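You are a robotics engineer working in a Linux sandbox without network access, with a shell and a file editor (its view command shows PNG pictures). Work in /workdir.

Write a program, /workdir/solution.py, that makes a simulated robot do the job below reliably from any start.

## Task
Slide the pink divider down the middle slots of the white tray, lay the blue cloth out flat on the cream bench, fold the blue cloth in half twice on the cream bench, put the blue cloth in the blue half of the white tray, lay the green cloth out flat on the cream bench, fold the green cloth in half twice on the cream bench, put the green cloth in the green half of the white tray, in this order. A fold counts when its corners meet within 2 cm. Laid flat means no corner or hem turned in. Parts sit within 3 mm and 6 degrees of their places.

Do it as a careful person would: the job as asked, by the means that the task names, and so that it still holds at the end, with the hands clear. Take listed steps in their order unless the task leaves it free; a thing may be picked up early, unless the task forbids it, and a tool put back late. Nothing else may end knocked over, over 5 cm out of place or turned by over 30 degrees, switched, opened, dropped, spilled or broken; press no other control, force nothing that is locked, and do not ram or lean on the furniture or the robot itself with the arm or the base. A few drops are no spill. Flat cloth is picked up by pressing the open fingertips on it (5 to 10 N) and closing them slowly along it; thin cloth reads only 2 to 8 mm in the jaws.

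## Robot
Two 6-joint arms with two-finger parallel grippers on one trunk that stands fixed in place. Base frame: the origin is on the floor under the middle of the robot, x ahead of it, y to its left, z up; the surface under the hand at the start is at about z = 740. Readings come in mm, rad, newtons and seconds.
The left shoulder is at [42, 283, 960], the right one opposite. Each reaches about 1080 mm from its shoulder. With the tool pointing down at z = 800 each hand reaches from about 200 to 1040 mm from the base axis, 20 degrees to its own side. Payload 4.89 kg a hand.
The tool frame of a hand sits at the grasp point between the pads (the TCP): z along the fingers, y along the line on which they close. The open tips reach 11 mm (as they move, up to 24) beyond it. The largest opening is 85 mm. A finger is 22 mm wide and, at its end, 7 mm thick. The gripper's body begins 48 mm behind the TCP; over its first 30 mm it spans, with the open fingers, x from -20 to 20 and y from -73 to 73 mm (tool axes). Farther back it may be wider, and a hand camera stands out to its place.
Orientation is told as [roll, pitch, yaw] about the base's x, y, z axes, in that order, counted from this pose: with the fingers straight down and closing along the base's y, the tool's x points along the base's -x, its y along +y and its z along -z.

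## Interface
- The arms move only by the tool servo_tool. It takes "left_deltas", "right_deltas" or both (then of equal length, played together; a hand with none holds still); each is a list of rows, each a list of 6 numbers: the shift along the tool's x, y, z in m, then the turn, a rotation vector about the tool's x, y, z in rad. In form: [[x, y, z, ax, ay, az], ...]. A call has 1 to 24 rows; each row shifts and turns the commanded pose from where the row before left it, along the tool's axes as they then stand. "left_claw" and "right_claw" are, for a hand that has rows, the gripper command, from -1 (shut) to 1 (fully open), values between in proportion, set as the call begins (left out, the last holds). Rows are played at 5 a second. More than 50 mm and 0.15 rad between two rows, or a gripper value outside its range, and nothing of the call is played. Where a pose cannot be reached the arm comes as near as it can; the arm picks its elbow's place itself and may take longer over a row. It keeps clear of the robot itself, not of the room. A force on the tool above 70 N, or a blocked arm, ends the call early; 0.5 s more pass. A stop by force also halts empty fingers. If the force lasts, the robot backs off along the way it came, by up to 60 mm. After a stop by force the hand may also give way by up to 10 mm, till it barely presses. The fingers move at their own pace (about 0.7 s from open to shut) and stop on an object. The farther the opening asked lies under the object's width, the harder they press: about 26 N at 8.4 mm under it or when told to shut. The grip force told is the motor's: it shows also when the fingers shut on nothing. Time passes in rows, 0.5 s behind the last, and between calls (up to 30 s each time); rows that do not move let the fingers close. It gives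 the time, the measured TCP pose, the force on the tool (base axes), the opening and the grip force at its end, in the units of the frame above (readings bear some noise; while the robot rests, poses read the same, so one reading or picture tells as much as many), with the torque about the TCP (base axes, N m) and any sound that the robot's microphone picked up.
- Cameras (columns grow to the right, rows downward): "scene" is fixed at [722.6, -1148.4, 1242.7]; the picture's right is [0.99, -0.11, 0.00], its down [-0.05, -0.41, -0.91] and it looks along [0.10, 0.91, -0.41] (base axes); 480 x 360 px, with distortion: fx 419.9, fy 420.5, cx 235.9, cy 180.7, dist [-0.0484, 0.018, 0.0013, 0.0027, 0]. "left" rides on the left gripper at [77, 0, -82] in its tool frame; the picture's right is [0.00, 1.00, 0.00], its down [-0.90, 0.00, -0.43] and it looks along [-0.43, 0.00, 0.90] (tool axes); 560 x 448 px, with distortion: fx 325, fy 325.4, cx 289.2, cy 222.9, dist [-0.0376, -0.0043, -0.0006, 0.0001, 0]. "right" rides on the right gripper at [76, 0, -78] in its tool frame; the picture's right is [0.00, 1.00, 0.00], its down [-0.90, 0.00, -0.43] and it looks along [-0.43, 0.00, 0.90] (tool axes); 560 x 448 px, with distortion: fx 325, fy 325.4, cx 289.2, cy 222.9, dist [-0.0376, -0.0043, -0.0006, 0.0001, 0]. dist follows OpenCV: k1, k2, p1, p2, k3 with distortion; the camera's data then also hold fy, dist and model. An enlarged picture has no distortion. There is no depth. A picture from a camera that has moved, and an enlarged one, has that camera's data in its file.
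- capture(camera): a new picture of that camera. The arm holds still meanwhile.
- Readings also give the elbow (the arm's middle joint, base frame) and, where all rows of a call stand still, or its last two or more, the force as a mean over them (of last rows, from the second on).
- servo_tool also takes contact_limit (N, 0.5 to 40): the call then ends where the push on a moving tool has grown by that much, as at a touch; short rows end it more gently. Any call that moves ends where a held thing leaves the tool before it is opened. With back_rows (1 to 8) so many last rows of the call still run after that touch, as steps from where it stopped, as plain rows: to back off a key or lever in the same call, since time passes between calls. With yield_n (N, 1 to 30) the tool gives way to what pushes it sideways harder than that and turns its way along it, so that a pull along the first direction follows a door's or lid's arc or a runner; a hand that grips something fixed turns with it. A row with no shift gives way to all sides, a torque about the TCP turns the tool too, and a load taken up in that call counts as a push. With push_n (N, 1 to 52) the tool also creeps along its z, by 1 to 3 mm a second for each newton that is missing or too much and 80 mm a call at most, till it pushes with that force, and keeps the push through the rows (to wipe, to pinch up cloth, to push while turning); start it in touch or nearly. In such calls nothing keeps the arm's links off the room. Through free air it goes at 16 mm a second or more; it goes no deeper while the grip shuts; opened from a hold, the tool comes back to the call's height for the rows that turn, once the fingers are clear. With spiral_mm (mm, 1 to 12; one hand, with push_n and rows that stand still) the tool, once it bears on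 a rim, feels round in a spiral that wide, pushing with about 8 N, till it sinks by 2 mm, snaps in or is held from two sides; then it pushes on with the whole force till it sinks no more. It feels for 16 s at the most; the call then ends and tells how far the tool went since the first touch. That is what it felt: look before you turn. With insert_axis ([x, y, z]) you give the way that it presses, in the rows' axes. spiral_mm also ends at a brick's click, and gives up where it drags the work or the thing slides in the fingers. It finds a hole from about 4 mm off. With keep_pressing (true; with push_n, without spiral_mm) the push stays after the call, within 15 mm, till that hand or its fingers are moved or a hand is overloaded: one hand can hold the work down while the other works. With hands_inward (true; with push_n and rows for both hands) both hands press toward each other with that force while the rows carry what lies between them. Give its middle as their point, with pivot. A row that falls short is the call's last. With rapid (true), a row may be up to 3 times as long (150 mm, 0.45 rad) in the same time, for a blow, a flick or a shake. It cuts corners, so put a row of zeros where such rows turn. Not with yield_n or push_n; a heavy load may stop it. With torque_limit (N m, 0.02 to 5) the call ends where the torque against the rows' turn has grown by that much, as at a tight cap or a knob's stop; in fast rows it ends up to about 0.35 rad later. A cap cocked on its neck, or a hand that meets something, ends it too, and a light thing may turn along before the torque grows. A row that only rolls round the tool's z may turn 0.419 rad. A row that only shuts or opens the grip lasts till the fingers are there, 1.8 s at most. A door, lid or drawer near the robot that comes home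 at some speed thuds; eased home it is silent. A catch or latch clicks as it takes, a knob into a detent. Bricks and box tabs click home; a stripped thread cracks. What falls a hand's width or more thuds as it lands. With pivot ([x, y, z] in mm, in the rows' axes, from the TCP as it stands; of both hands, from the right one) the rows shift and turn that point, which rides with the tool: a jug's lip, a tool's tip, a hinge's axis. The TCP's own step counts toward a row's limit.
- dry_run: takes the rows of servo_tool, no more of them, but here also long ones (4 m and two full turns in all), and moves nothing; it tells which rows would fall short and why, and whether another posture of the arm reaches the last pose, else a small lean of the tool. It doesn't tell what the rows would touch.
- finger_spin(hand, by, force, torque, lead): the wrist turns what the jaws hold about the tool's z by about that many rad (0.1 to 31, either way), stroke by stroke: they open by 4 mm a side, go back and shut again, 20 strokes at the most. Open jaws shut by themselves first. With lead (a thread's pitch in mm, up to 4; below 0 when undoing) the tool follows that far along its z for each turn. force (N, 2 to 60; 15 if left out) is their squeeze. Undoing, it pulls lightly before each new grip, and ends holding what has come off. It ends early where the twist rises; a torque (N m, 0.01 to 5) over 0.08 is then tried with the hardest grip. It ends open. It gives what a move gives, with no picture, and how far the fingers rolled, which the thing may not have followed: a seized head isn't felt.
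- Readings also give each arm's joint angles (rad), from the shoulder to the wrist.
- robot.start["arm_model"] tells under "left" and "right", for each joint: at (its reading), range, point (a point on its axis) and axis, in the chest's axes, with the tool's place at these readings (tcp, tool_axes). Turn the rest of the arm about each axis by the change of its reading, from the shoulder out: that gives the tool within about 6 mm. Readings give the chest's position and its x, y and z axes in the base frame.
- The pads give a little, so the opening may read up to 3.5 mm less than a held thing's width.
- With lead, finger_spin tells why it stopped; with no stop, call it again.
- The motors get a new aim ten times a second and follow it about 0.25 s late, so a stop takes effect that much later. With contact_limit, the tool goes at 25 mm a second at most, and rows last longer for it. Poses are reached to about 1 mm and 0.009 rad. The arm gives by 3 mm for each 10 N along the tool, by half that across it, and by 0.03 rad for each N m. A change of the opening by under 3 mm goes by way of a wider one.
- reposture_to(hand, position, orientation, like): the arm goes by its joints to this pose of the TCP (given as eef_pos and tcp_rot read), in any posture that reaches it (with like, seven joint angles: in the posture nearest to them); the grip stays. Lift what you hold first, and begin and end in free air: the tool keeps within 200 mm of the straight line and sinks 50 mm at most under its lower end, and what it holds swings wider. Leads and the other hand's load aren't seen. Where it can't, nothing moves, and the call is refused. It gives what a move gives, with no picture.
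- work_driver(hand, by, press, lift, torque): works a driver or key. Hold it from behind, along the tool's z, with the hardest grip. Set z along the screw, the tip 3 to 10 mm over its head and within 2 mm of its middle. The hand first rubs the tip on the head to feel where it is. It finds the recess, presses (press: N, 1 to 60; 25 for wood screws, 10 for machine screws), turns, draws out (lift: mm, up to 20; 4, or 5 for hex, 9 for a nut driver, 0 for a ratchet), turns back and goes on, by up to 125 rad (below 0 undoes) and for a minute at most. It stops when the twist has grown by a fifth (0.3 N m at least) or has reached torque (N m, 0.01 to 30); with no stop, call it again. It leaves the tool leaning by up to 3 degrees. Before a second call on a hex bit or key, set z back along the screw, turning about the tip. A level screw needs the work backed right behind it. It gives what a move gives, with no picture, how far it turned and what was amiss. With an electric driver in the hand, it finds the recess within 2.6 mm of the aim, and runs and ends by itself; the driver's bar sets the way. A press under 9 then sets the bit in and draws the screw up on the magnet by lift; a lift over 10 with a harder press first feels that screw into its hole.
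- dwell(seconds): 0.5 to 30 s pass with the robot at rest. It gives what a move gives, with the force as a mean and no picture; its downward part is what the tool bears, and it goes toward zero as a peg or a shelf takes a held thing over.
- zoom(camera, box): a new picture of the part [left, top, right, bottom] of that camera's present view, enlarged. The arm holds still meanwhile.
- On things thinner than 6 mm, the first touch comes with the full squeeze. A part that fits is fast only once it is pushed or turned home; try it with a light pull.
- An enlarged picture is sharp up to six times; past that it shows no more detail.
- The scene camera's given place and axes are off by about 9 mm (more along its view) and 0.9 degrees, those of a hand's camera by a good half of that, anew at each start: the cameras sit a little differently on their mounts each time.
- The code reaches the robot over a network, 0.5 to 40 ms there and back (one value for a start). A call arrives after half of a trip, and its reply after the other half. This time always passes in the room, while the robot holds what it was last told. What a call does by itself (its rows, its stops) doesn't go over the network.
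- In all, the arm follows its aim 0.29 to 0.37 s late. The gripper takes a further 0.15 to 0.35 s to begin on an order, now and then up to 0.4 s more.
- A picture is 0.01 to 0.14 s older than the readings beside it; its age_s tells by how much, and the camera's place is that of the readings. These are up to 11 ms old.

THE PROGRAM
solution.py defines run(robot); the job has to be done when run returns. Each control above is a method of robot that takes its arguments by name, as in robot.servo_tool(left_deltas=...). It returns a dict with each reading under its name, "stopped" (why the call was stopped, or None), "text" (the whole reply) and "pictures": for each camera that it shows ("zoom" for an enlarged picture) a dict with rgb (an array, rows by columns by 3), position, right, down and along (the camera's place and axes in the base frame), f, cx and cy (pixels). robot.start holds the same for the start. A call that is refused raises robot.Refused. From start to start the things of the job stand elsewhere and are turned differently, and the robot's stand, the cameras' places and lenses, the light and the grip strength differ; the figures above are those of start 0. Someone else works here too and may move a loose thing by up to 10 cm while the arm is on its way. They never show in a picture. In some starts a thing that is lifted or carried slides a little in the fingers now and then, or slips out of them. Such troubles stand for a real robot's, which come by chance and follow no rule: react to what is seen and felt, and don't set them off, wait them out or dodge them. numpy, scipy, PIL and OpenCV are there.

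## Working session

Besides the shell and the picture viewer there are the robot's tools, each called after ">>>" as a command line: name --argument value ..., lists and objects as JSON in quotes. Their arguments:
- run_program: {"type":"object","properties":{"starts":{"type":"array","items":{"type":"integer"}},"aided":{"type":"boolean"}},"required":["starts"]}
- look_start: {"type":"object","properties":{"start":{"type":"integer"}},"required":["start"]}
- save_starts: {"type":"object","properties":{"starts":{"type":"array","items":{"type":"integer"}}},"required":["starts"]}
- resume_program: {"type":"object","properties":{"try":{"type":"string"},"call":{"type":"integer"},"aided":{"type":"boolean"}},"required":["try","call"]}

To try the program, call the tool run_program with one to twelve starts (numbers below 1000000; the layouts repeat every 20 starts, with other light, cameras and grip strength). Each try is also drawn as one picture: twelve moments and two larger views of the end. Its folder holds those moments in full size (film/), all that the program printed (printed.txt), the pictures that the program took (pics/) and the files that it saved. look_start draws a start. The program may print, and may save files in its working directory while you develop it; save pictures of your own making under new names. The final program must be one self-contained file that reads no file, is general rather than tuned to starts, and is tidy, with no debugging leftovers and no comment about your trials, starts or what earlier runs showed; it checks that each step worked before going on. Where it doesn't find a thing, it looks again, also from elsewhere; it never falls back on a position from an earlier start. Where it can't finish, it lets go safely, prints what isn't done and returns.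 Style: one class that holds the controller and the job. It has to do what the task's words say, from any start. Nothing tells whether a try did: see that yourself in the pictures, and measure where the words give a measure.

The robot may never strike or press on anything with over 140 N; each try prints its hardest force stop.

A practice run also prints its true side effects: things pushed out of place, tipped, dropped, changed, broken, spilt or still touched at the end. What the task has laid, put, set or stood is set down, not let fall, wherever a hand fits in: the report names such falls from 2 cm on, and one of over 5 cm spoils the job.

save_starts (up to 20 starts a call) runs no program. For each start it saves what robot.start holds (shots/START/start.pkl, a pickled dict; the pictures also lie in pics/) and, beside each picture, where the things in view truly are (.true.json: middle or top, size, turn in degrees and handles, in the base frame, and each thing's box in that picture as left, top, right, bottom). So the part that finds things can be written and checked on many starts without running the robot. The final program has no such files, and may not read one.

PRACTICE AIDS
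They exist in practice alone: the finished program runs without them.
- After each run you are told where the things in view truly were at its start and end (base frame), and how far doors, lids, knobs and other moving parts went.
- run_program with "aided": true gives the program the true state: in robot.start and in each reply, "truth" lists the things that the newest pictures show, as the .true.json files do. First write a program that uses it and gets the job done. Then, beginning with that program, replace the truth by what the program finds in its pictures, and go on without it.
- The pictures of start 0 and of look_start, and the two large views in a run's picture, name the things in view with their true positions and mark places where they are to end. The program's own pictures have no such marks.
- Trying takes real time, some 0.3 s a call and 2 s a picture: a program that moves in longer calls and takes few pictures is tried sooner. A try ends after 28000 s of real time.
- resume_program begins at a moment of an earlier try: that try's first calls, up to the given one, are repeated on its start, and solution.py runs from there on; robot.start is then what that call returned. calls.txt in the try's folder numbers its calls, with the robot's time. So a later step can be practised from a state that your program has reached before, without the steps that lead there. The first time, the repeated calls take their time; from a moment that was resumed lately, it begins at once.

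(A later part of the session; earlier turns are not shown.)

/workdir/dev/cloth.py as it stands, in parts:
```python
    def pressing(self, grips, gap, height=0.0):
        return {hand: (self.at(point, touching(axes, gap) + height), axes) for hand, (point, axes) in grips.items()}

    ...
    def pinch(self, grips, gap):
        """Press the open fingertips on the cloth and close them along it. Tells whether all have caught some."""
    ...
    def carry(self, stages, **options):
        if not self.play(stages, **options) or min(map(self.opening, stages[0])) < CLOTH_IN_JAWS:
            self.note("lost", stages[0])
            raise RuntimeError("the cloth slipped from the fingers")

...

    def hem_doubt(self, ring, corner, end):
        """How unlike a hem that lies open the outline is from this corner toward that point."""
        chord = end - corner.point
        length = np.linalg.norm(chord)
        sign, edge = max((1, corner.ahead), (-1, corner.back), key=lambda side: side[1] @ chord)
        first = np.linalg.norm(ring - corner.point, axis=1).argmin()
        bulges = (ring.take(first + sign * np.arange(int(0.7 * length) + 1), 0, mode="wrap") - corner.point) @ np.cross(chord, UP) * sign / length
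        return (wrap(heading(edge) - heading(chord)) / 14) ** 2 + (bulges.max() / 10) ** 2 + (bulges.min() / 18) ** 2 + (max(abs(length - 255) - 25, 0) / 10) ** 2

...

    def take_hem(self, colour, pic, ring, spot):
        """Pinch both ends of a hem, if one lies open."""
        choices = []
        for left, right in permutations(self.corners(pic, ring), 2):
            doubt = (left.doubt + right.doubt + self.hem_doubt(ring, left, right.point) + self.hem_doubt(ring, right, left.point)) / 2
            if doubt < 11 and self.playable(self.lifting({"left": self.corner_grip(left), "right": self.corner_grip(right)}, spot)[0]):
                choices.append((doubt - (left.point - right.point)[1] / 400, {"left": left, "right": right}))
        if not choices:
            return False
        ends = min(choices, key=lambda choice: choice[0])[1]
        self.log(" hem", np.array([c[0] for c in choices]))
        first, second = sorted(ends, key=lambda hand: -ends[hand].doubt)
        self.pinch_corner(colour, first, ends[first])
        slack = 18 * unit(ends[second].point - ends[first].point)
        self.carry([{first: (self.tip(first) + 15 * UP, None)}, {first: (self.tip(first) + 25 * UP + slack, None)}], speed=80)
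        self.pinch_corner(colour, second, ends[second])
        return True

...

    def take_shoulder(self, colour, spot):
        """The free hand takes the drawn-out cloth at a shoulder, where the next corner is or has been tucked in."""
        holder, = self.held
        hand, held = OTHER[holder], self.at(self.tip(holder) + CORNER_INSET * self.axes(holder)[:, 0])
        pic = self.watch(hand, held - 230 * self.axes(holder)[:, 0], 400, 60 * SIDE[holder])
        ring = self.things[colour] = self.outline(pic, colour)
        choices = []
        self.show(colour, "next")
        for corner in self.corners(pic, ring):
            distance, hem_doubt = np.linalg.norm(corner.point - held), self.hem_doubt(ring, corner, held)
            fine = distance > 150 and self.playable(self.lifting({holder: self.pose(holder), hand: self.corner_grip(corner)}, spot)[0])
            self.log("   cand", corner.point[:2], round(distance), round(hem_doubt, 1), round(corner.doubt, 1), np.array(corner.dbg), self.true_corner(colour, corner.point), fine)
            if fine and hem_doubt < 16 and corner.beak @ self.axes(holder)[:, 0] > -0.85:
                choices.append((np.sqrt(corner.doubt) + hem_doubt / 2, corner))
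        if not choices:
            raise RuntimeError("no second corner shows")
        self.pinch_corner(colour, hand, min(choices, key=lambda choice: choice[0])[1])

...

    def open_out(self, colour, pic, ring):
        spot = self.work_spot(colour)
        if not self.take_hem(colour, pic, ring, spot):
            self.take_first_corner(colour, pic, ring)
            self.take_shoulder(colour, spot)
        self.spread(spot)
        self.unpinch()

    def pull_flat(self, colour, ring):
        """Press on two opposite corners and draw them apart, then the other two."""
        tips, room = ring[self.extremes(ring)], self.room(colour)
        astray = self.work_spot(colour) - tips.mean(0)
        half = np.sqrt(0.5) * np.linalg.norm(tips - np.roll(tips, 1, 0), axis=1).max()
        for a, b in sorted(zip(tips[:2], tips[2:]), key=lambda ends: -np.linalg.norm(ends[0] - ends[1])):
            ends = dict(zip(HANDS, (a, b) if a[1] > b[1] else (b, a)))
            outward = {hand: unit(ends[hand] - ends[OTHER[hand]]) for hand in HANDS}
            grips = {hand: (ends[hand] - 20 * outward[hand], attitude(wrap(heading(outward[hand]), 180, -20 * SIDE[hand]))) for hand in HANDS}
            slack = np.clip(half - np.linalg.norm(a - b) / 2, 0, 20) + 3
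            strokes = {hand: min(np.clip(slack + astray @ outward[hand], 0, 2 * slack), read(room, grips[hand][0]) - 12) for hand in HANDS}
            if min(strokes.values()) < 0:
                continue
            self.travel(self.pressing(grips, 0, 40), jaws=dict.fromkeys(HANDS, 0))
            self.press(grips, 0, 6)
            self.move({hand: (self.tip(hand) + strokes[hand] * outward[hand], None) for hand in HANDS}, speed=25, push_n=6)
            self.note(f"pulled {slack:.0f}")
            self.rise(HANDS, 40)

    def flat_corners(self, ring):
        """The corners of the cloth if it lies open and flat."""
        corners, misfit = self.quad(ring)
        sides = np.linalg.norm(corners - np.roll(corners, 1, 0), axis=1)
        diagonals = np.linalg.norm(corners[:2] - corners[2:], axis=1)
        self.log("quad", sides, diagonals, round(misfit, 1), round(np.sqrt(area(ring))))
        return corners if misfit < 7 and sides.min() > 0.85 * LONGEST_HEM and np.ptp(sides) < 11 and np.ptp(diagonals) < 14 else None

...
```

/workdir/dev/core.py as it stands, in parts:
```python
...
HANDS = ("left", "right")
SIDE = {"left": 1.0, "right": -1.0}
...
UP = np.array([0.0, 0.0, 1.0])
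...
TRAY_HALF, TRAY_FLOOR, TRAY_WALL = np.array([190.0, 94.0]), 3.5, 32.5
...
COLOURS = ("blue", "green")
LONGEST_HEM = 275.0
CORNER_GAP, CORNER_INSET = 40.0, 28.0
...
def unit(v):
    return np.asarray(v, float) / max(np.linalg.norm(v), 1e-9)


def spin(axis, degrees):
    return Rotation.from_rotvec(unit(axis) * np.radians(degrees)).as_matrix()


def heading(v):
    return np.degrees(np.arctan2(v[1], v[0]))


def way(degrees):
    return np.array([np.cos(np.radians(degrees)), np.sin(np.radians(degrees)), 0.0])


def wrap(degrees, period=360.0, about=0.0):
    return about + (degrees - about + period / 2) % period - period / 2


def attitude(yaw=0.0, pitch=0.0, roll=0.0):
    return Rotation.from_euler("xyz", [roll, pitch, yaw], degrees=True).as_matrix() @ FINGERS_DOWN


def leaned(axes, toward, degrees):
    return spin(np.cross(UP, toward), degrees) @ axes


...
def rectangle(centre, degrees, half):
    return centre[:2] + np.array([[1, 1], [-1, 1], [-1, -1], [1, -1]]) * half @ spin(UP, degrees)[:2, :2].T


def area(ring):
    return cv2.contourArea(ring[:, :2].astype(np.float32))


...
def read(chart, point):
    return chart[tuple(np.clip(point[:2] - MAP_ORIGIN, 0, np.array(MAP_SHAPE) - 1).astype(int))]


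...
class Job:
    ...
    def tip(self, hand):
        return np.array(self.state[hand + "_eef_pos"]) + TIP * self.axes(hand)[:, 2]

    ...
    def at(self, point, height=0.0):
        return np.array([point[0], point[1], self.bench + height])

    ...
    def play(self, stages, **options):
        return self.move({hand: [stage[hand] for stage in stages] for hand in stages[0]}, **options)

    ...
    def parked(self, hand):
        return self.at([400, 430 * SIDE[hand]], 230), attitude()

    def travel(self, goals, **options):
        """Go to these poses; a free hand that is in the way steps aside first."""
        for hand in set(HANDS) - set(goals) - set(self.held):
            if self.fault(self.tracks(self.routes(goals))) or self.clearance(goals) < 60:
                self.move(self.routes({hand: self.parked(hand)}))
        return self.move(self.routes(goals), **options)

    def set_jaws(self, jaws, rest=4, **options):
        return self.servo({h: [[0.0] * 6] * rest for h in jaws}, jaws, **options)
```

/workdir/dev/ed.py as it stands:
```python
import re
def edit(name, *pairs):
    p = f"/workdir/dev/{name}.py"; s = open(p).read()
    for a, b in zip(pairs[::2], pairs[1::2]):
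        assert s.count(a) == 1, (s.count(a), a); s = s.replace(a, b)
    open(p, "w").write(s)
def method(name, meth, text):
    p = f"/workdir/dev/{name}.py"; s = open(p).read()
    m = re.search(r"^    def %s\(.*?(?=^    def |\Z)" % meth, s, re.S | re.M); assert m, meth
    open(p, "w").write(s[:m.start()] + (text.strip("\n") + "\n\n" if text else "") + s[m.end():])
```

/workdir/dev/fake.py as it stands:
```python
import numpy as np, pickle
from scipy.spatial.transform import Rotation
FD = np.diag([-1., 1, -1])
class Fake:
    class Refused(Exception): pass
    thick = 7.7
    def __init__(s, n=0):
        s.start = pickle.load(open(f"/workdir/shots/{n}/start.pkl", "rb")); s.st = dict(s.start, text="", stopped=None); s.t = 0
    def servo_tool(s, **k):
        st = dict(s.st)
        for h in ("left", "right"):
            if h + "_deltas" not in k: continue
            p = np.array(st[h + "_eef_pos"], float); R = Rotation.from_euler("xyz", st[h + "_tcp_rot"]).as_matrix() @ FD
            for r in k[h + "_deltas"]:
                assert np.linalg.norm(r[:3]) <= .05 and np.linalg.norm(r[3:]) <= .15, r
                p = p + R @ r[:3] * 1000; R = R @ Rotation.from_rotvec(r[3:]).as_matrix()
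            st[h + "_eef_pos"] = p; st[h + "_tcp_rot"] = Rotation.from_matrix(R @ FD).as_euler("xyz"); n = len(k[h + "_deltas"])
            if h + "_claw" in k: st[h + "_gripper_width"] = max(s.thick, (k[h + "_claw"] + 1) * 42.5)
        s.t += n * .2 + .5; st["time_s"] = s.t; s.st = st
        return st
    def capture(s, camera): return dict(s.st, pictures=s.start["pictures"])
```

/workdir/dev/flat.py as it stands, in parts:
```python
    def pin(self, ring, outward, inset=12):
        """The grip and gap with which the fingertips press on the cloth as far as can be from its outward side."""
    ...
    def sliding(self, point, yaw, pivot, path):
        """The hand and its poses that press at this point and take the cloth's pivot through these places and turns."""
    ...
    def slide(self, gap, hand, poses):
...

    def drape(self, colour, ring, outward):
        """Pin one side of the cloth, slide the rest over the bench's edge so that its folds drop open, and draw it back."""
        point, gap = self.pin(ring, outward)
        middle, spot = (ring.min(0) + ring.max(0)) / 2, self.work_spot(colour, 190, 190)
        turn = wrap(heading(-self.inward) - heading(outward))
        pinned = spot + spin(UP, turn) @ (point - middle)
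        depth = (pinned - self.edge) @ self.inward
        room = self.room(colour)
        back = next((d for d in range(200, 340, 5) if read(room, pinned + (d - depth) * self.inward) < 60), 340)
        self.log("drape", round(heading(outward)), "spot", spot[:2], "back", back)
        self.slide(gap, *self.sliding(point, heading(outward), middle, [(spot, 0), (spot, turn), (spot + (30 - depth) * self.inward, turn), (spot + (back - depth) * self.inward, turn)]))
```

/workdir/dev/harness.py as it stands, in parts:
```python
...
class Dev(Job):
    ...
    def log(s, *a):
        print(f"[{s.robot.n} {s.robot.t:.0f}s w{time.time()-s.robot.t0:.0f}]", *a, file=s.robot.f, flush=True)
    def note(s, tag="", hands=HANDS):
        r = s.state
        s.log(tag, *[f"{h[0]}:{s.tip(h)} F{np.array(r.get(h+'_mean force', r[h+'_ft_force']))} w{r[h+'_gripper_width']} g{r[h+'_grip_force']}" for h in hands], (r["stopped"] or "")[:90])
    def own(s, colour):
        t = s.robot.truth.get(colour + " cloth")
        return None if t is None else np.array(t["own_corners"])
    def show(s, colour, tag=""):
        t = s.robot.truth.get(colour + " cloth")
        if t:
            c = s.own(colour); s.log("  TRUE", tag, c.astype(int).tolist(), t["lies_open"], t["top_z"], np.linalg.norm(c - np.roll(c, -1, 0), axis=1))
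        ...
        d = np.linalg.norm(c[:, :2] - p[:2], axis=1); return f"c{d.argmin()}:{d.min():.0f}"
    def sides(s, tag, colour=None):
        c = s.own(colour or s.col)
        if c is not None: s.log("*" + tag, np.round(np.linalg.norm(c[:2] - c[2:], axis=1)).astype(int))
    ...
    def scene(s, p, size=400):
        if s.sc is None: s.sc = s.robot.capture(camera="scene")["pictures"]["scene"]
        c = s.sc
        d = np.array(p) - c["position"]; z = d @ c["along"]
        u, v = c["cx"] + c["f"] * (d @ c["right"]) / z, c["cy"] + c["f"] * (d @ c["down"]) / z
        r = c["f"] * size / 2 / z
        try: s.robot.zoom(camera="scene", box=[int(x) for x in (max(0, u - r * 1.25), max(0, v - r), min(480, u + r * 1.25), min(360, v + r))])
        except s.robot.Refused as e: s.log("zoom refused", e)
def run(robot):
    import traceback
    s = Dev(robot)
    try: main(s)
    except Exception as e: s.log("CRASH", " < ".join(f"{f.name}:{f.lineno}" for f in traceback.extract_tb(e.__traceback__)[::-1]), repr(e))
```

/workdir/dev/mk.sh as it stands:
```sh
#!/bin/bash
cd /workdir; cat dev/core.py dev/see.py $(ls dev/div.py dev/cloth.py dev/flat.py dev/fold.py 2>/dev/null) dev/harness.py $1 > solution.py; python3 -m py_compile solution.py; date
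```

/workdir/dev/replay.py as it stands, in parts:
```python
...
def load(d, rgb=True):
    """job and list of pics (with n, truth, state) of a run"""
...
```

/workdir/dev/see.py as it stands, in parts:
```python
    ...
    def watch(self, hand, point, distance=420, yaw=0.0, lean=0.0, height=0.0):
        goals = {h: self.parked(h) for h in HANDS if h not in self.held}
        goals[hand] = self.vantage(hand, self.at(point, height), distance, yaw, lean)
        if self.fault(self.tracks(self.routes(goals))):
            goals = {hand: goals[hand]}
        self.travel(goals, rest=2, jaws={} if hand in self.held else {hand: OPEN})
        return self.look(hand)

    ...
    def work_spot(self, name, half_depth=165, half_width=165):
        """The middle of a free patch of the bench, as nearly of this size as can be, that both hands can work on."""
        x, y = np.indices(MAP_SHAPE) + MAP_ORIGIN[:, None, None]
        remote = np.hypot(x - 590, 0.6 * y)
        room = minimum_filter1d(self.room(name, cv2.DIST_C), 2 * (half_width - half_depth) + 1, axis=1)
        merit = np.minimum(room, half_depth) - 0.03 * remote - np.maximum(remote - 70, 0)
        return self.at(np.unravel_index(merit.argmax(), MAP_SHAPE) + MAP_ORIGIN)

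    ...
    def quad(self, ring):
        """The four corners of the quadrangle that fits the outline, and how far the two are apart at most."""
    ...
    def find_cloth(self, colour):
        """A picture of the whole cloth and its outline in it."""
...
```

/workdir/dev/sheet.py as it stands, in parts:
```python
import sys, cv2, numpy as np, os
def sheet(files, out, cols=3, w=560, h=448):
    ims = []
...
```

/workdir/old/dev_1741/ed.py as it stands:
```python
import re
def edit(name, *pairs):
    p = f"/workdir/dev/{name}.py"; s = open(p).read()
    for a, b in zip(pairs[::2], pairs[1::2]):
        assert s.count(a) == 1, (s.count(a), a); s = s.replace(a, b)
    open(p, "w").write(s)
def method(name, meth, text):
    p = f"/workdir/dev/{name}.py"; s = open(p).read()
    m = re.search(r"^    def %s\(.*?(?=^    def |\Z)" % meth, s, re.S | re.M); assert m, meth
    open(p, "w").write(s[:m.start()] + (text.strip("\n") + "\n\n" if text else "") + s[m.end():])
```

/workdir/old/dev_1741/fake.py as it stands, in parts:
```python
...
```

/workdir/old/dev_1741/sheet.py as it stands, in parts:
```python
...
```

View /workdir/view/s.png

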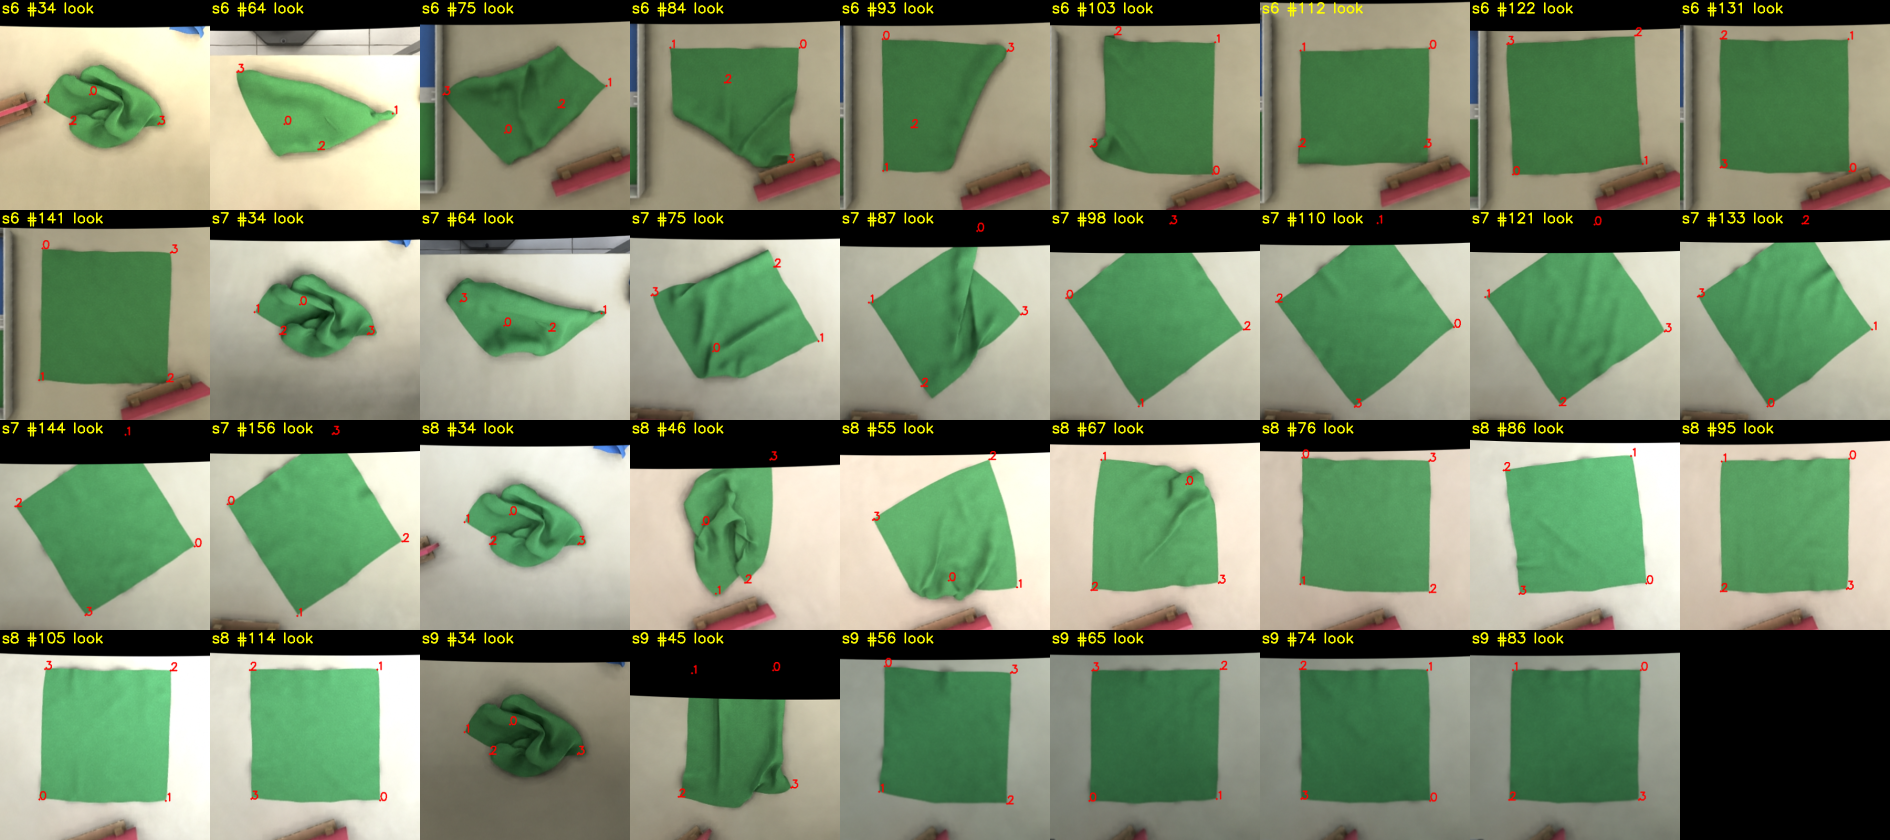

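```bash
cd /workdir; ls runs | sed -n 14,30p; cat dev/e12.py; for d in runs/01[5-8]_*; do echo $d; cut -c1-200 $d/log.txt | tail -22; done; python3 dev/sheet.py 6 320 $(ls runs/01[5-7]_*/pics/*.png | grep -v /000_ | tail -30)
```

```text
007_start3
007_start6
008_start16
008_start18
009_start16
009_start18
009_start3
009_start6
010_start16
011_start16
012_start16
013_start16
014_start16
015_start16
016_start16
017_start16
018_start16
def tilt(R, d, deg):
    return spin(np.cross(UP, d), deg) @ R
def run(robot):
    s = Ex(robot); col = "blue"; k = int(re.search(r"/(\d+)_start", os.getcwd()).group(1)) - 16
    V, flip = [(("B", "D"), True), (("C", "A"), True), (("B", "D"), False)][k]
    s.log(V, flip, time.strftime("%X")); c = s.own(col); C = {"left": c[0] * [1, 1, 0], "right": c[1] * [1, 1, 0]}
    spots = {}
    for h, v in zip(HANDS, V):
        g = SIDE[h]; dg = unit([-1, -g, 0])
        spots[h] = {"A": (C[h] + dg * 30, attitude(-45 * g)), "B": (C[h] + dg * 27, attitude(-135 * g)),
                    "C": (C[h] + dg * 8, tilt(attitude(-45 * g), -dg, 2)), "D": (C[h] + [-10, -g * 27, 0], attitude(0))}[v]
    s.move({h: (s.at(p, 120), R) for h, (p, R) in spots.items()})
    s.pinch(spots, gap=40)
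    s.lift(HANDS, 60); s.note("up"); s.show(col); s.look("left"); s.look("right")
    y = {"left": -55 + 95, "right": -55 - 95}
    t = 25
    P = lambda x, z, a: {h: (np.array([x, y[h], 740 + z]), tilt(R, way(180), a)) for h, (p, R) in spots.items()}
    cat = lambda *ps: {h: [p[h] for p in ps] for h in spots}
    x0 = 770 if flip else 480
    s.move(cat(P(600, 200, 10), P(x0, 300, t if flip else 0)), ease=True)
    s.move({h: (s.tip(h) + [0, SIDE[h] * 45, 0], None) for h in HANDS}, speed=12, contact_limit=2); s.note("taut")
    y = {h: s.tip(h)[1] - 2 * SIDE[h] for h in HANDS}; s.show(col); s.scene([x0, -55, 920], 360)
    if flip:
        s.move(cat(P(760, 250, t), P(530, 30, t), P(500, 10, t)), speed=130); s.show(col)
        s.set_jaws({h: 20 for h in HANDS}, rest=1)
        s.move(cat(P(475, 50, t)), speed=100)
    else:
        s.move(cat(P(490, 250, 0), P(720, 30, 0), P(740, 8, 0)), speed=130); s.show(col)
        s.move(cat(P(736, -0.5, 0)), speed=25)
        s.move({h: (s.tip(h) + [5, SIDE[h] * (5 if v == "B" else 18), 1.5], None) for h, v in zip(HANDS, V)}, jaws={h: 40 for h in HANDS}, speed=30, rest=2); s.note("unpinched")
        s.lift(HANDS, 50)
    s.show(col, "released")
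    s.over("right", [610, -50], h=350, more={"left": ([500, 300, 1000], attitude())}); s.show(col, "end")
    s.state = s.robot.dwell(seconds=10); s.show(col, "later")
runs/015_start16
[0 62s w0]   TRUE start [[736, 80, 741], [734, -192, 744], [466, -168, 741], [495, 60, 760]] 0.94 760.0 [272.  269.1 230.6 242.6]
[4 70s w14] half l:[599.4  38.2 741.3] F[-0.5  0.3  7. ] w4.2 g0.1 r:[ 598.  -149.2  741.1] F[-0.9 -0.6  7.4] w3.9 g2.1 
[5 72s w18] pinch l:[599.2  38.4 741.2] F[ 0.  -0.5  6.6] w1.6 g41.8 r:[ 598.5 -149.2  741. ] F[-0.3  0.   6.7] w1.6 g42.1 
[6 74s w29] hung l:[670.1  38.1 882.3] F[ 0.5 -0.  -0.1] w1.6 g42.0 r:[ 668.8 -147.4  885.4] F[0.4 0.2 0.3] w1.6 g41.3 
[6 74s w29]   TRUE  [[661, 77, 762], [690, -186, 770], [656, -185, 768], [649, 61, 781]] 0.1 902.0 [264.7  34.1 246.4  27.6]
[9 78s w48] laid l:[530.3  39.6 751.3] F[ 0.2 -0.1  1. ] w1.6 g41.6 r:[ 527.7 -149.8  749.1] F[ 0.6 -0.1  0.8] w1.6 g42.0 
[9 78s w48]   TRUE  [[652, 80, 741], [648, -191, 747], [641, -189, 741], [614, 48, 741]] 0.5 764.0 [271.1   9.4 238.5  49.7]
[12 80s w59]   TRUE released [[651, 80, 741], [648, -191, 747], [641, -189, 741], [614, 48, 741]] 0.51 751.0 [271.1   9.4 238.5  48.9]
[14 84s w64]   TRUE fold 1 [[651, 80, 741], [648, -191, 747], [641, -189, 741], [614, 48, 741]] 0.51 751.0 [271.1   9.4 238.5  48.9]
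[17 90s w83] half r:[584.5 -54.1 741.8] F[0.9 1.4 7.2] w4.1 g19.2 
[18 91s w89] pinch r:[584.5 -53.7 741.8] F[0.1 1.1 7.3] w3.2 g42.1 
[19 94s w103] hung r:[582.6  13.9 885.6] F[0.1 0.3 0.1] w3.2 g41.6 
[19 94s w103]   TRUE  [[629, 59, 785], [614, -19, 779], [619, 9, 746], [625, 8, 790]] 0.11 908.0 [79.7 43.6 44.4 51.4]
[21 97s w122] laid r:[ 583.6 -124.6  748.8] F[-0.4 -0.2  0.7] w3.2 g41.7 
[21 97s w122]   TRUE  [[643, -18, 741], [573, -106, 740], [624, -16, 741], [623, -43, 741]] 0.22 773.0 [112.4 103.5  27.   32. ]
[24 100s w133]   TRUE released [[648, -32, 743], [569, -115, 741], [627, -28, 741], [625, -56, 742]] 0.22 777.0 [114.6 104.6  28.1  33.3]
[26 102s w135]   TRUE fold 2 [[648, -32, 743], [569, -115, 741], [627, -28, 741], [625, -56, 742]] 0.22 777.0 [114.6 104.6  28.1  33.3]
[30 108s w154] half r:[ 543.9 -162.7  743. ] F[ 1.  -0.2  7.8] w5.5 g4.1 
[31 109s w159] pinch r:[ 543.6 -162.8  743. ] F[ 0.6 -0.9  7.4] w2.9 g42.4 
[32 112s w171] up l:[ 499.   299.3 1000.8] F[ 0.  -0.1  0.2] w11.8 g0.0 r:[ 543.7 -103.   901.1] F[0.  0.1 0.1] w2.9 g41.1 
[32 112s w171]   TRUE  [[608, -92, 780], [585, -152, 767], [594, -126, 747], [599, -125, 786]] 0.12 921.0 [65.6 34.  39.3 34.7]
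runs/016_start16
[0 62s w0] ('B', 'D') True 14:53:24
[4 72s w15] half l:[716.5  60.6 741.4] F[ 1.  -2.5  7.5] w4.4 g5.5 r:[ 725.3 -165.   741.5] F[0.1 1.7 7.4] w4.1 g1.2 
[5 77s w27] pinch l:[716.4  60.7 741.4] F[ 0.5 -1.6  5.7] w4.4 g4.3 r:[ 725.1 -165.2  741.2] F[0.2 1.  5.5] w0.0 g33.9 
[6 79s w32] up l:[715.4  61.9 798. ] F[ 0.1 -0.3  0.2] w1.5 g42.0 r:[ 723.4 -165.1  798.2] F[-0.3 -0.2 -0.6] w0.0 g33.7 
[6 79s w32]   TRUE  [[732, 78, 802], [748, -174, 744], [479, -188, 741], [501, 60, 760]] 0.9 803.0 [259.1 269.4 249.7 235.5]
[10 86s w54] taut l:[ 769.5   85.9 1040.5] F[-0.7  0.3  0.6] w1.5 g42.4 r:[ 771.2 -195.1 1040.3] F[ 0.8 -0.1 -0.3] w0.0 g34.2 
[10 86s w54]   TRUE  [[783, 103, 1051], [781, 32, 805], [650, 23, 741], [818, 68, 824]] 0.17 1051.0 [256.  146.1 192.7 232.3]
[13 90s w72]   TRUE  [[513, 102, 762], [711, 22, 762], [629, 19, 741], [690, 42, 783]] 0.26 783.0 [213.6  84.7  77.5 188.1]
[15 93s w81]   TRUE released [[523, 98, 741], [712, 22, 762], [629, 19, 741], [689, 42, 782]] 0.27 782.0 [204.8  85.7  76.2 179.9]
[17 97s w86]   TRUE end [[524, 98, 741], [712, 22, 762], [629, 19, 741], [689, 42, 782]] 0.27 782.0 [203.9  85.7  76.2 179. ]
[18 108s w92]   TRUE later [[524, 98, 741], [712, 22, 762], [629, 19, 741], [689, 42, 782]] 0.27 782.0 [203.9  85.7  76.2 179. ]
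runs/017_start16
[0 62s w0] ('C', 'A') True 14:55:22
[4 71s w12] half l:[729.6  73.3 741.2] F[-0.1 -2.   7. ] w4.0 g2.2 r:[ 713.3 -169.6  741.4] F[0.5 1.9 7. ] w3.8 g1.9 
[5 72s w16] pinch l:[729.7  73.3 741.1] F[-0.8 -2.7  7.7] w1.3 g42.2 r:[ 713.3 -169.1  741.4] F[-0.3  2.5  8. ] w1.6 g42.1 
[6 73s w22] up l:[729.4  74.8 796.9] F[ 0.2 -0.8  0.4] w0.6 g42.0 r:[ 712.1 -169.7  797.8] F[ 0.   1.8 -0.9] w1.6 g42.0 
[6 73s w22]   TRUE  [[729, 72, 793], [716, -173, 787], [484, -175, 741], [513, 66, 760]] 0.9 808.0 [245.4 236.5 243.5 218.6]
[10 80s w42] taut l:[614.2  86.5 941.5] F[ 0.4 -0.5  0.8] w0.1 g33.4 r:[ 613.3 -197.   942.7] F[-0.9 -0.1  0. ] w1.6 g41.4 
[10 80s w42]   TRUE  [[671, -78, 743], [619, -200, 933], [508, -229, 741], [570, -10, 760]] 0.5 956.0 [231.7 223.7 228.4 122.9]
[13 85s w60]   TRUE  [[655, -159, 742], [509, -204, 751], [621, -291, 761], [646, -98, 759]] 0.34 780.0 [153.  142.2 194.6  64. ]
[15 87s w67]   TRUE released [[655, -159, 743], [492, -190, 766], [621, -291, 761], [648, -96, 759]] 0.35 779.0 [167.5 163.9 196.9  65.4]
[17 90s w70]   TRUE end [[655, -159, 743], [492, -190, 766], [621, -291, 761], [648, -96, 759]] 0.35 779.0 [167.5 163.9 196.9  65.4]
[18 100s w75]   TRUE later [[655, -159, 743], [492, -190, 766], [621, -291, 761], [648, -96, 759]] 0.35 779.0 [167.5 163.9 196.9  65.4]
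runs/018_start16
[0 62s w0] ('B', 'D') False 14:57:05
[4 72s w16] half l:[715.8  59.4 741.4] F[-0.2 -1.4  7. ] w3.6 g2.9 r:[ 724.3 -164.8  741.4] F[0.2 1.6 7. ] w2.2 g2.1 
[5 73s w21] pinch l:[715.8  59.5 741.4] F[ 0.5 -3.   5.7] w1.7 g41.8 r:[ 724.3 -164.2  741.2] F[0.2 2.3 8. ] w0.0 g34.1 
[6 74s w26] up l:[715.8  61.8 764.8] F[ 0.6 -0.2 -0.8] w1.7 g42.1 r:[ 723.7 -166.1  763.9] F[-0.7  0.  -0.9] w0.0 g33.9 stopped in row 2 (right hand): the held thing left the tool; the commanded pose 
[6 74s w26]   TRUE  [[733, 78, 776], [744, -172, 744], [481, -188, 741], [502, 61, 760]] 0.9 776.0 [252.3 263.5 250.6 232.2]
[10 82s w51] taut l:[ 478.3   86.1 1039. ] F[-0.5  0.8 -0.3] w1.7 g41.8 r:[ 477.8 -195.5 1038.8] F[-0.1  0.1  0.6] w0.0 g33.8 
[10 82s w51]   TRUE  [[495, 103, 1051], [446, 79, 817], [526, 30, 741], [440, 116, 838]] 0.15 1051.0 [240.3 120.7 155.6 220.4]
[13 85s w70]   TRUE  [[755, 102, 761], [507, 86, 744], [573, 36, 741], [510, 133, 756]] 0.35 773.0 [249.1  82.9 116.6 247. ]
[15 88s w83] unpinched l:[741.3  88.7 740.1] F[-0.1 -0.6  3.2] w39.7 g0.4 r:[ 741.9 -211.8  740.7] F[ 0.2 -0.3 -0.1] w40.1 g0.1 
[16 90s w86]   TRUE released [[755, 111, 750], [512, 83, 741], [573, 36, 741], [504, 133, 753]] 0.35 767.0 [244.8  77.  119.6 252. ]
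[18 94s w92]   TRUE end [[755, 111, 750], [512, 83, 741], [573, 36, 741], [504, 133, 753]] 0.35 767.0 [244.8  77.  119.6 252. ]
[19 104s w98]   TRUE later [[755, 111, 750], [512, 83, 741], [573, 36, 741], [504, 133, 753]] 0.35 767.0 [244.8  77.  119.6 252. ]
```

View /workdir/view/s.png

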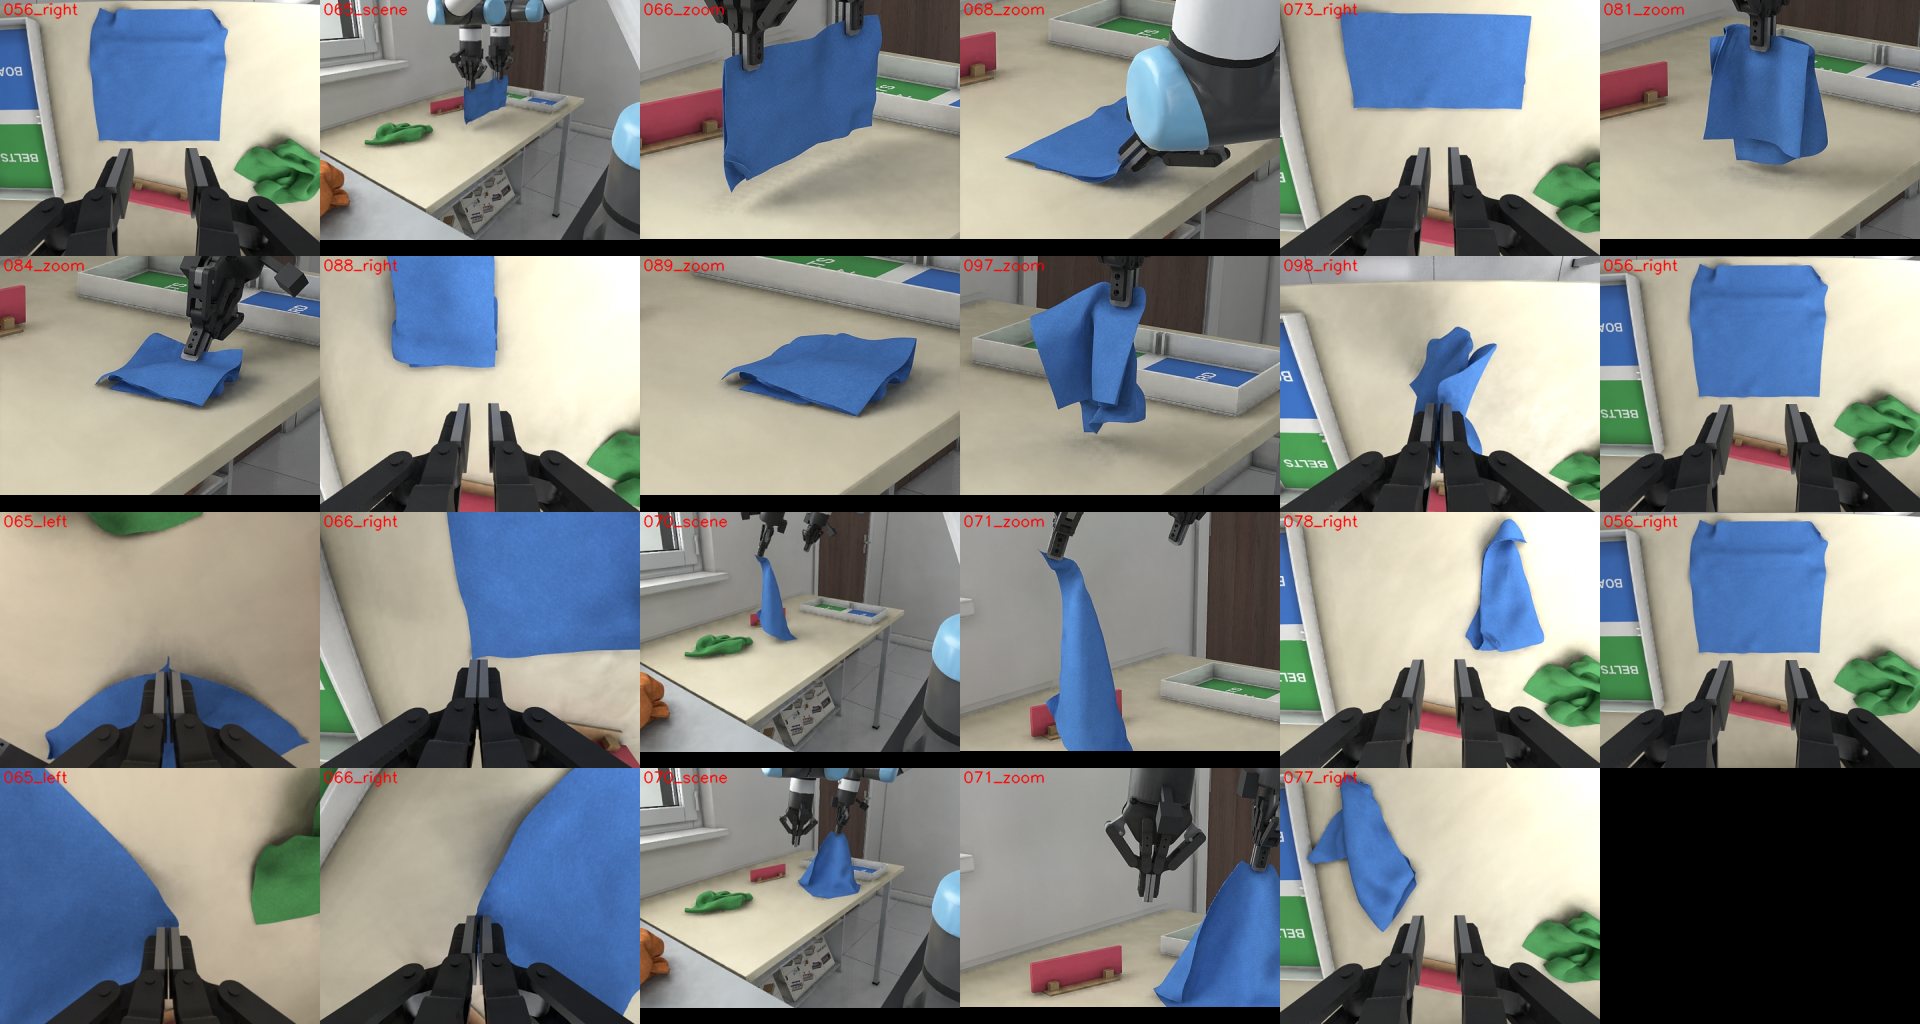

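```bash
cd /workdir/dev; python3 - <<'E'
from ed import *
for m in ("hem_doubt", "hanging", "lifting", "take_hem", "take_shoulder", "spread", "unpinch", "open_out", "pull_flat", "flat_corners", "flatten"):
    method("cloth", m, "")
edit("core", "LONGEST_HEM = 275.0", "HEM = 272.0")
method("flat", "drape", '''
    def drape(self, colour, ring, outward):
        """Pin one side of the cloth, slide the rest over the bench's edge so that its folds drop open, and draw it back."""
        point, gap = self.pin(ring, outward)
        middle, spot = (ring.min(0) + ring.max(0)) / 2, self.work_spot(colour, 190, 190)
        turn = wrap(heading(-self.inward) - heading(outward))
        pinned = spot + spin(UP, turn) @ (point - middle)
        depth = (pinned - self.edge) @ self.inward
        room, bar = self.room(colour), pinned + np.outer(np.linspace(-HEM, HEM, 15) / 2, np.cross(UP, self.inward))
        back = next((d for d in range(240, 310, 5) if min(read(room, p + (d - depth) * self.inward) for p in bar) < 35), 310)
        self.log("drape", round(heading(outward)), "spot", spot[:2], "back", back)
        self.slide(gap, *self.sliding(point, heading(outward), middle, [(spot, 0), (spot, turn), (spot + (30 - depth) * self.inward, turn), (spot + (back - depth) * self.inward, turn)]))
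        self.things[colour] = ring - ring.mean(0) + pinned + (back - depth - 0.45 * HEM) * self.inward

    def shift(self, colour, corners, place, turn):
        """Slide the smooth cloth to this place, and turn it."""
        middle = corners.mean(0)
        longest = max(corners - np.roll(corners, 1, 0), key=np.linalg.norm)
        self.slide(80, *self.sliding(middle, heading(longest) + 90, middle, [(place, turn)]))
        self.things[colour] = place + (corners - middle) @ spin(UP, turn).T

    def flat_corners(self, ring):
        """The corners of the cloth if it lies open and flat."""
        corners, misfit = self.quad(ring)
        sides = np.linalg.norm(corners - np.roll(corners, 1, 0), axis=1)
        diagonals = np.linalg.norm(corners[:2] - corners[2:], axis=1)
        self.log("quad", sides, diagonals, round(misfit, 1), round(np.sqrt(area(ring))))
        return corners if misfit < 11 and np.ptp(sides) < 15 and np.ptp(diagonals) < 15 and area(ring) > 0.965 * HEM ** 2 else None

    def flatten(self, colour):
        for attempt in range(10):
            pic, ring = self.find_cloth(colour)
            self.show(colour, "look")
            flat = self.flat_corners(ring)
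            if flat is not None:
                return flat
            if attempt == 0:
                outward = self.corners(pic, ring)[0].ahead
            else:
                outward = way(wrap(cv2.minAreaRect(ring[:, :2].astype(np.float32))[2], 90, heading(self.inward) - 90))
            self.drape(colour, ring, outward)
        raise RuntimeError(f"the {colour} cloth would not lie flat")
''')
edit("harness", "    def sides(s, tag", '''    def meet(s, colour, n):
        c = s.own(colour)
        if c is None: return
        D = np.linalg.norm(c[:, None] - c, axis=2)
        s.log(f"*meet{n}", np.round(min([D[0, 1], D[2, 3]], [D[0, 3], D[1, 2]], key=sum) if n == 1 else D.max()).astype(int))
    def sides(s, tag''')
E
cat > fold.py <<'E'
    def fold(self, colour, corners, spacing, gap, splay, bias):
        """Pinch up the middle line with both hands, let the halves hang together, and lay them down toward the robot."""
        def stage(run, height, tilt):
            return {hand: (self.at(point + run * onward, height), leaned(axes, onward, tilt)) for hand, (point, axes) in grips.items()}

        right, *_, left = sorted((corners + np.roll(corners, 1, 0)) / 2, key=lambda point: point @ np.cross(UP, self.inward))
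        line = unit(left - right)
        onward = np.cross(UP, line)
        middle = (left + right) / 2 - bias * onward
        grips = {hand: (middle + SIDE[hand] * spacing / 2 * line, leaned(attitude(heading(-SIDE[hand] * line)), SIDE[hand] * line, splay)) for hand in HANDS}
        self.travel(self.pressing(grips, gap, 60), jaws=dict.fromkeys(HANDS, gap))
        if not self.pinch(grips, gap):
            raise RuntimeError("the cloth could not be pinched up")
        self.carry([stage(0, 148, 0), stage(-70, 148, 0)], speed=120, rest=2)
        self.note("hung"); self.show(colour); self.scene(self.at(middle - 70 * onward, 80), 260)
        self.carry([stage(-55, 126, 5), stage(-10, 68, 20), stage(45, 25, 40), stage(70, 9, 40)], speed=100)
        self.note("laid"); self.show(colour)
        self.set_jaws(dict.fromkeys(HANDS, 12), rest=1)
        self.held = {}
        self.play([stage(95, 16, 40), stage(105, 70, 40)], speed=100)

E
cat > f4.py <<'E'
def see(s, col, n):
    pic, ring = s.find_cloth(col); s.show(col, "look"); s.flat_corners(ring); s.meet(col, n); return s.quad(ring)[0]
def main(s):
    s.quick(); k = s.no; col = s.col = "blue"; h = "right"
    c = s.flatten(col)
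    s.fold(col, c, 190, 44, 0, 3.5); c = see(s, col, 1)
    longest = max(c - np.roll(c, 1, 0), key=np.linalg.norm)
    s.shift(col, c, s.work_spot(col), wrap(heading(s.inward) - heading(longest), 180)); c = see(s, col, 1)
    s.fold(col, c, *[(96, 60, 5), (112, 60, 0), (96, 44, 5)][k % 3], 3.5); c = see(s, col, 2); s.scene(c.mean(0), 220)
    half = s.at(s.tray[:2] + (96 if k % 2 else -96) * way(s.tray[3])[:2]); v = k // 3; d = -s.inward
    if v >= 2:
        d = way(-90); s.shift(col, c, half - 210 * d - [20, 0, 0], wrap(-heading(c[1] - c[0]), 90, 90)); c = see(s, col, 2)
    mids = (c + np.roll(c, 1, 0)) / 2; m = mids[(mids @ d).argmax()]; e = unit(m - c.mean(0))
    R = attitude(heading(e) + 90 * (-1 if v < 2 else 1)); gap = 60 if v != 3 else 44
    g = {h: (m - (15 if v != 3 else 12) * e, R)}
    s.travel({"left": s.parked("left"), **s.pressing(g, gap, 60)}, jaws={h: gap}); s.pinch(g, gap); s.scene(m, 220)
    P = lambda p, u, z, t: {h: (s.at(p + u * d, z), leaned(R, d, t))}
    if v < 2:
        t = 65 * v
        s.carry([P(m, -10, 50, t / 2), P(m, -90, 150, t), P(m, -110, 200, t)], speed=100); s.scene(s.tip(h) - 70 * UP, 240); s.meet(col, 2)
        s.carry([P(half, -70 + 15 * v, 200, t), P(half, -70 + 15 * v, 140, t)], speed=120, ease=True, rest=2); s.scene(s.tip(h) - 70 * UP, 240)
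        s.carry([P(half, -55 + 15 * v, 116, max(t, 5)), P(half, -10, 62, max(20, t - 15)), P(half, 35, 27, 40), P(half, 50, 14, 40)], speed=100); s.note("laid", [h])
        s.set_jaws({h: 12}, rest=1); s.held = {}
        s.play([P(half, 62, 30, 40), P(half, 90, 80, 40)], speed=100)
    else:
        s.carry([P(m, 0, 65, 10), P(half, -105, 65, 10)], speed=60); s.scene(s.tip(h) - 30 * UP, 240); s.meet(col, 2)
        s.carry([P(half, -70, 55, 40), P(half, -35, 32, 45), P(half, 5, 15, 45)], speed=60); s.scene(s.tip(h), 240); s.note("laid", [h])
        s.set_jaws({h: 12}, rest=1); s.held = {}
        s.play([P(half, 30, 22, 45), P(half, 40, 80, 45)], speed=100); s.meet(col, 2)
        s.bench += TRAY_FLOOR
        s.slide(60, h, [(half + u * d, attitude(90)) for u in (5, 60)])
        s.bench -= TRAY_FLOOR
    s.watch(h, half, 300); s.show(col, "look"); s.meet(col, 2); s.scene(half, 240)
E
cd ..; dev/mk.sh dev/f4.py; cat > dev/t9.py <<'E'
import sys, time, os; sys.path.insert(0, '/workdir/dev')
from replay import *
from fake import Fake
import traceback
os.chdir("/tmp")
for k in range(12):
    j = S.Dev(Fake(6)); j.no = k; j.log = lambda *a: None; j.note = j.scene = j.show = j.meet = lambda *a: None
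    def quick():
        j.mount, j.tray, j.bench = pickle.load(open("/workdir/runs/030_start6/cal.pkl", "rb")); j.top = (cv2.imread("/workdir/runs/030_start6/top.png", 0) > 0).astype(np.uint8); j.edge, j.inward = j.at([454, 0]), S.way(0)
    j.quick = quick
    rect = lambda x, y, a, b: np.c_[S.rectangle(np.array([x, y]), 2, np.array([a, b])), np.full(4, 740)]
    j.flatten = lambda c: rect(640, -60, 136, 136)
    it = iter([rect(625, -60, 68, 136), rect(615, -20, 136, 68), rect(600, -20, 68, 68), rect(754 if k % 2 else 562, -176, 68, 68)])
    S.see = lambda *a: next(it)
    try: S.main(j); print(k, "ok", j.robot.t)
    except Exception as e: print(k, " < ".join(f"{f.name}:{f.lineno}" for f in traceback.extract_tb(e.__traceback__)[::-1]), repr(e))
E
python3 dev/t9.py
```

```text
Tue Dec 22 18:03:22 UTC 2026
0 ok 64.60000000000001
1 ok 65.30000000000001
2 ok 64.60000000000001
3 ok 65.7
4 ok 64.6
5 ok 65.7
6 ok 77.10000000000001
7 ok 76.5
8 ok 77.10000000000001
9 ok 77.40000000000002
10 ok 77.10000000000001
11 ok 77.40000000000002
```

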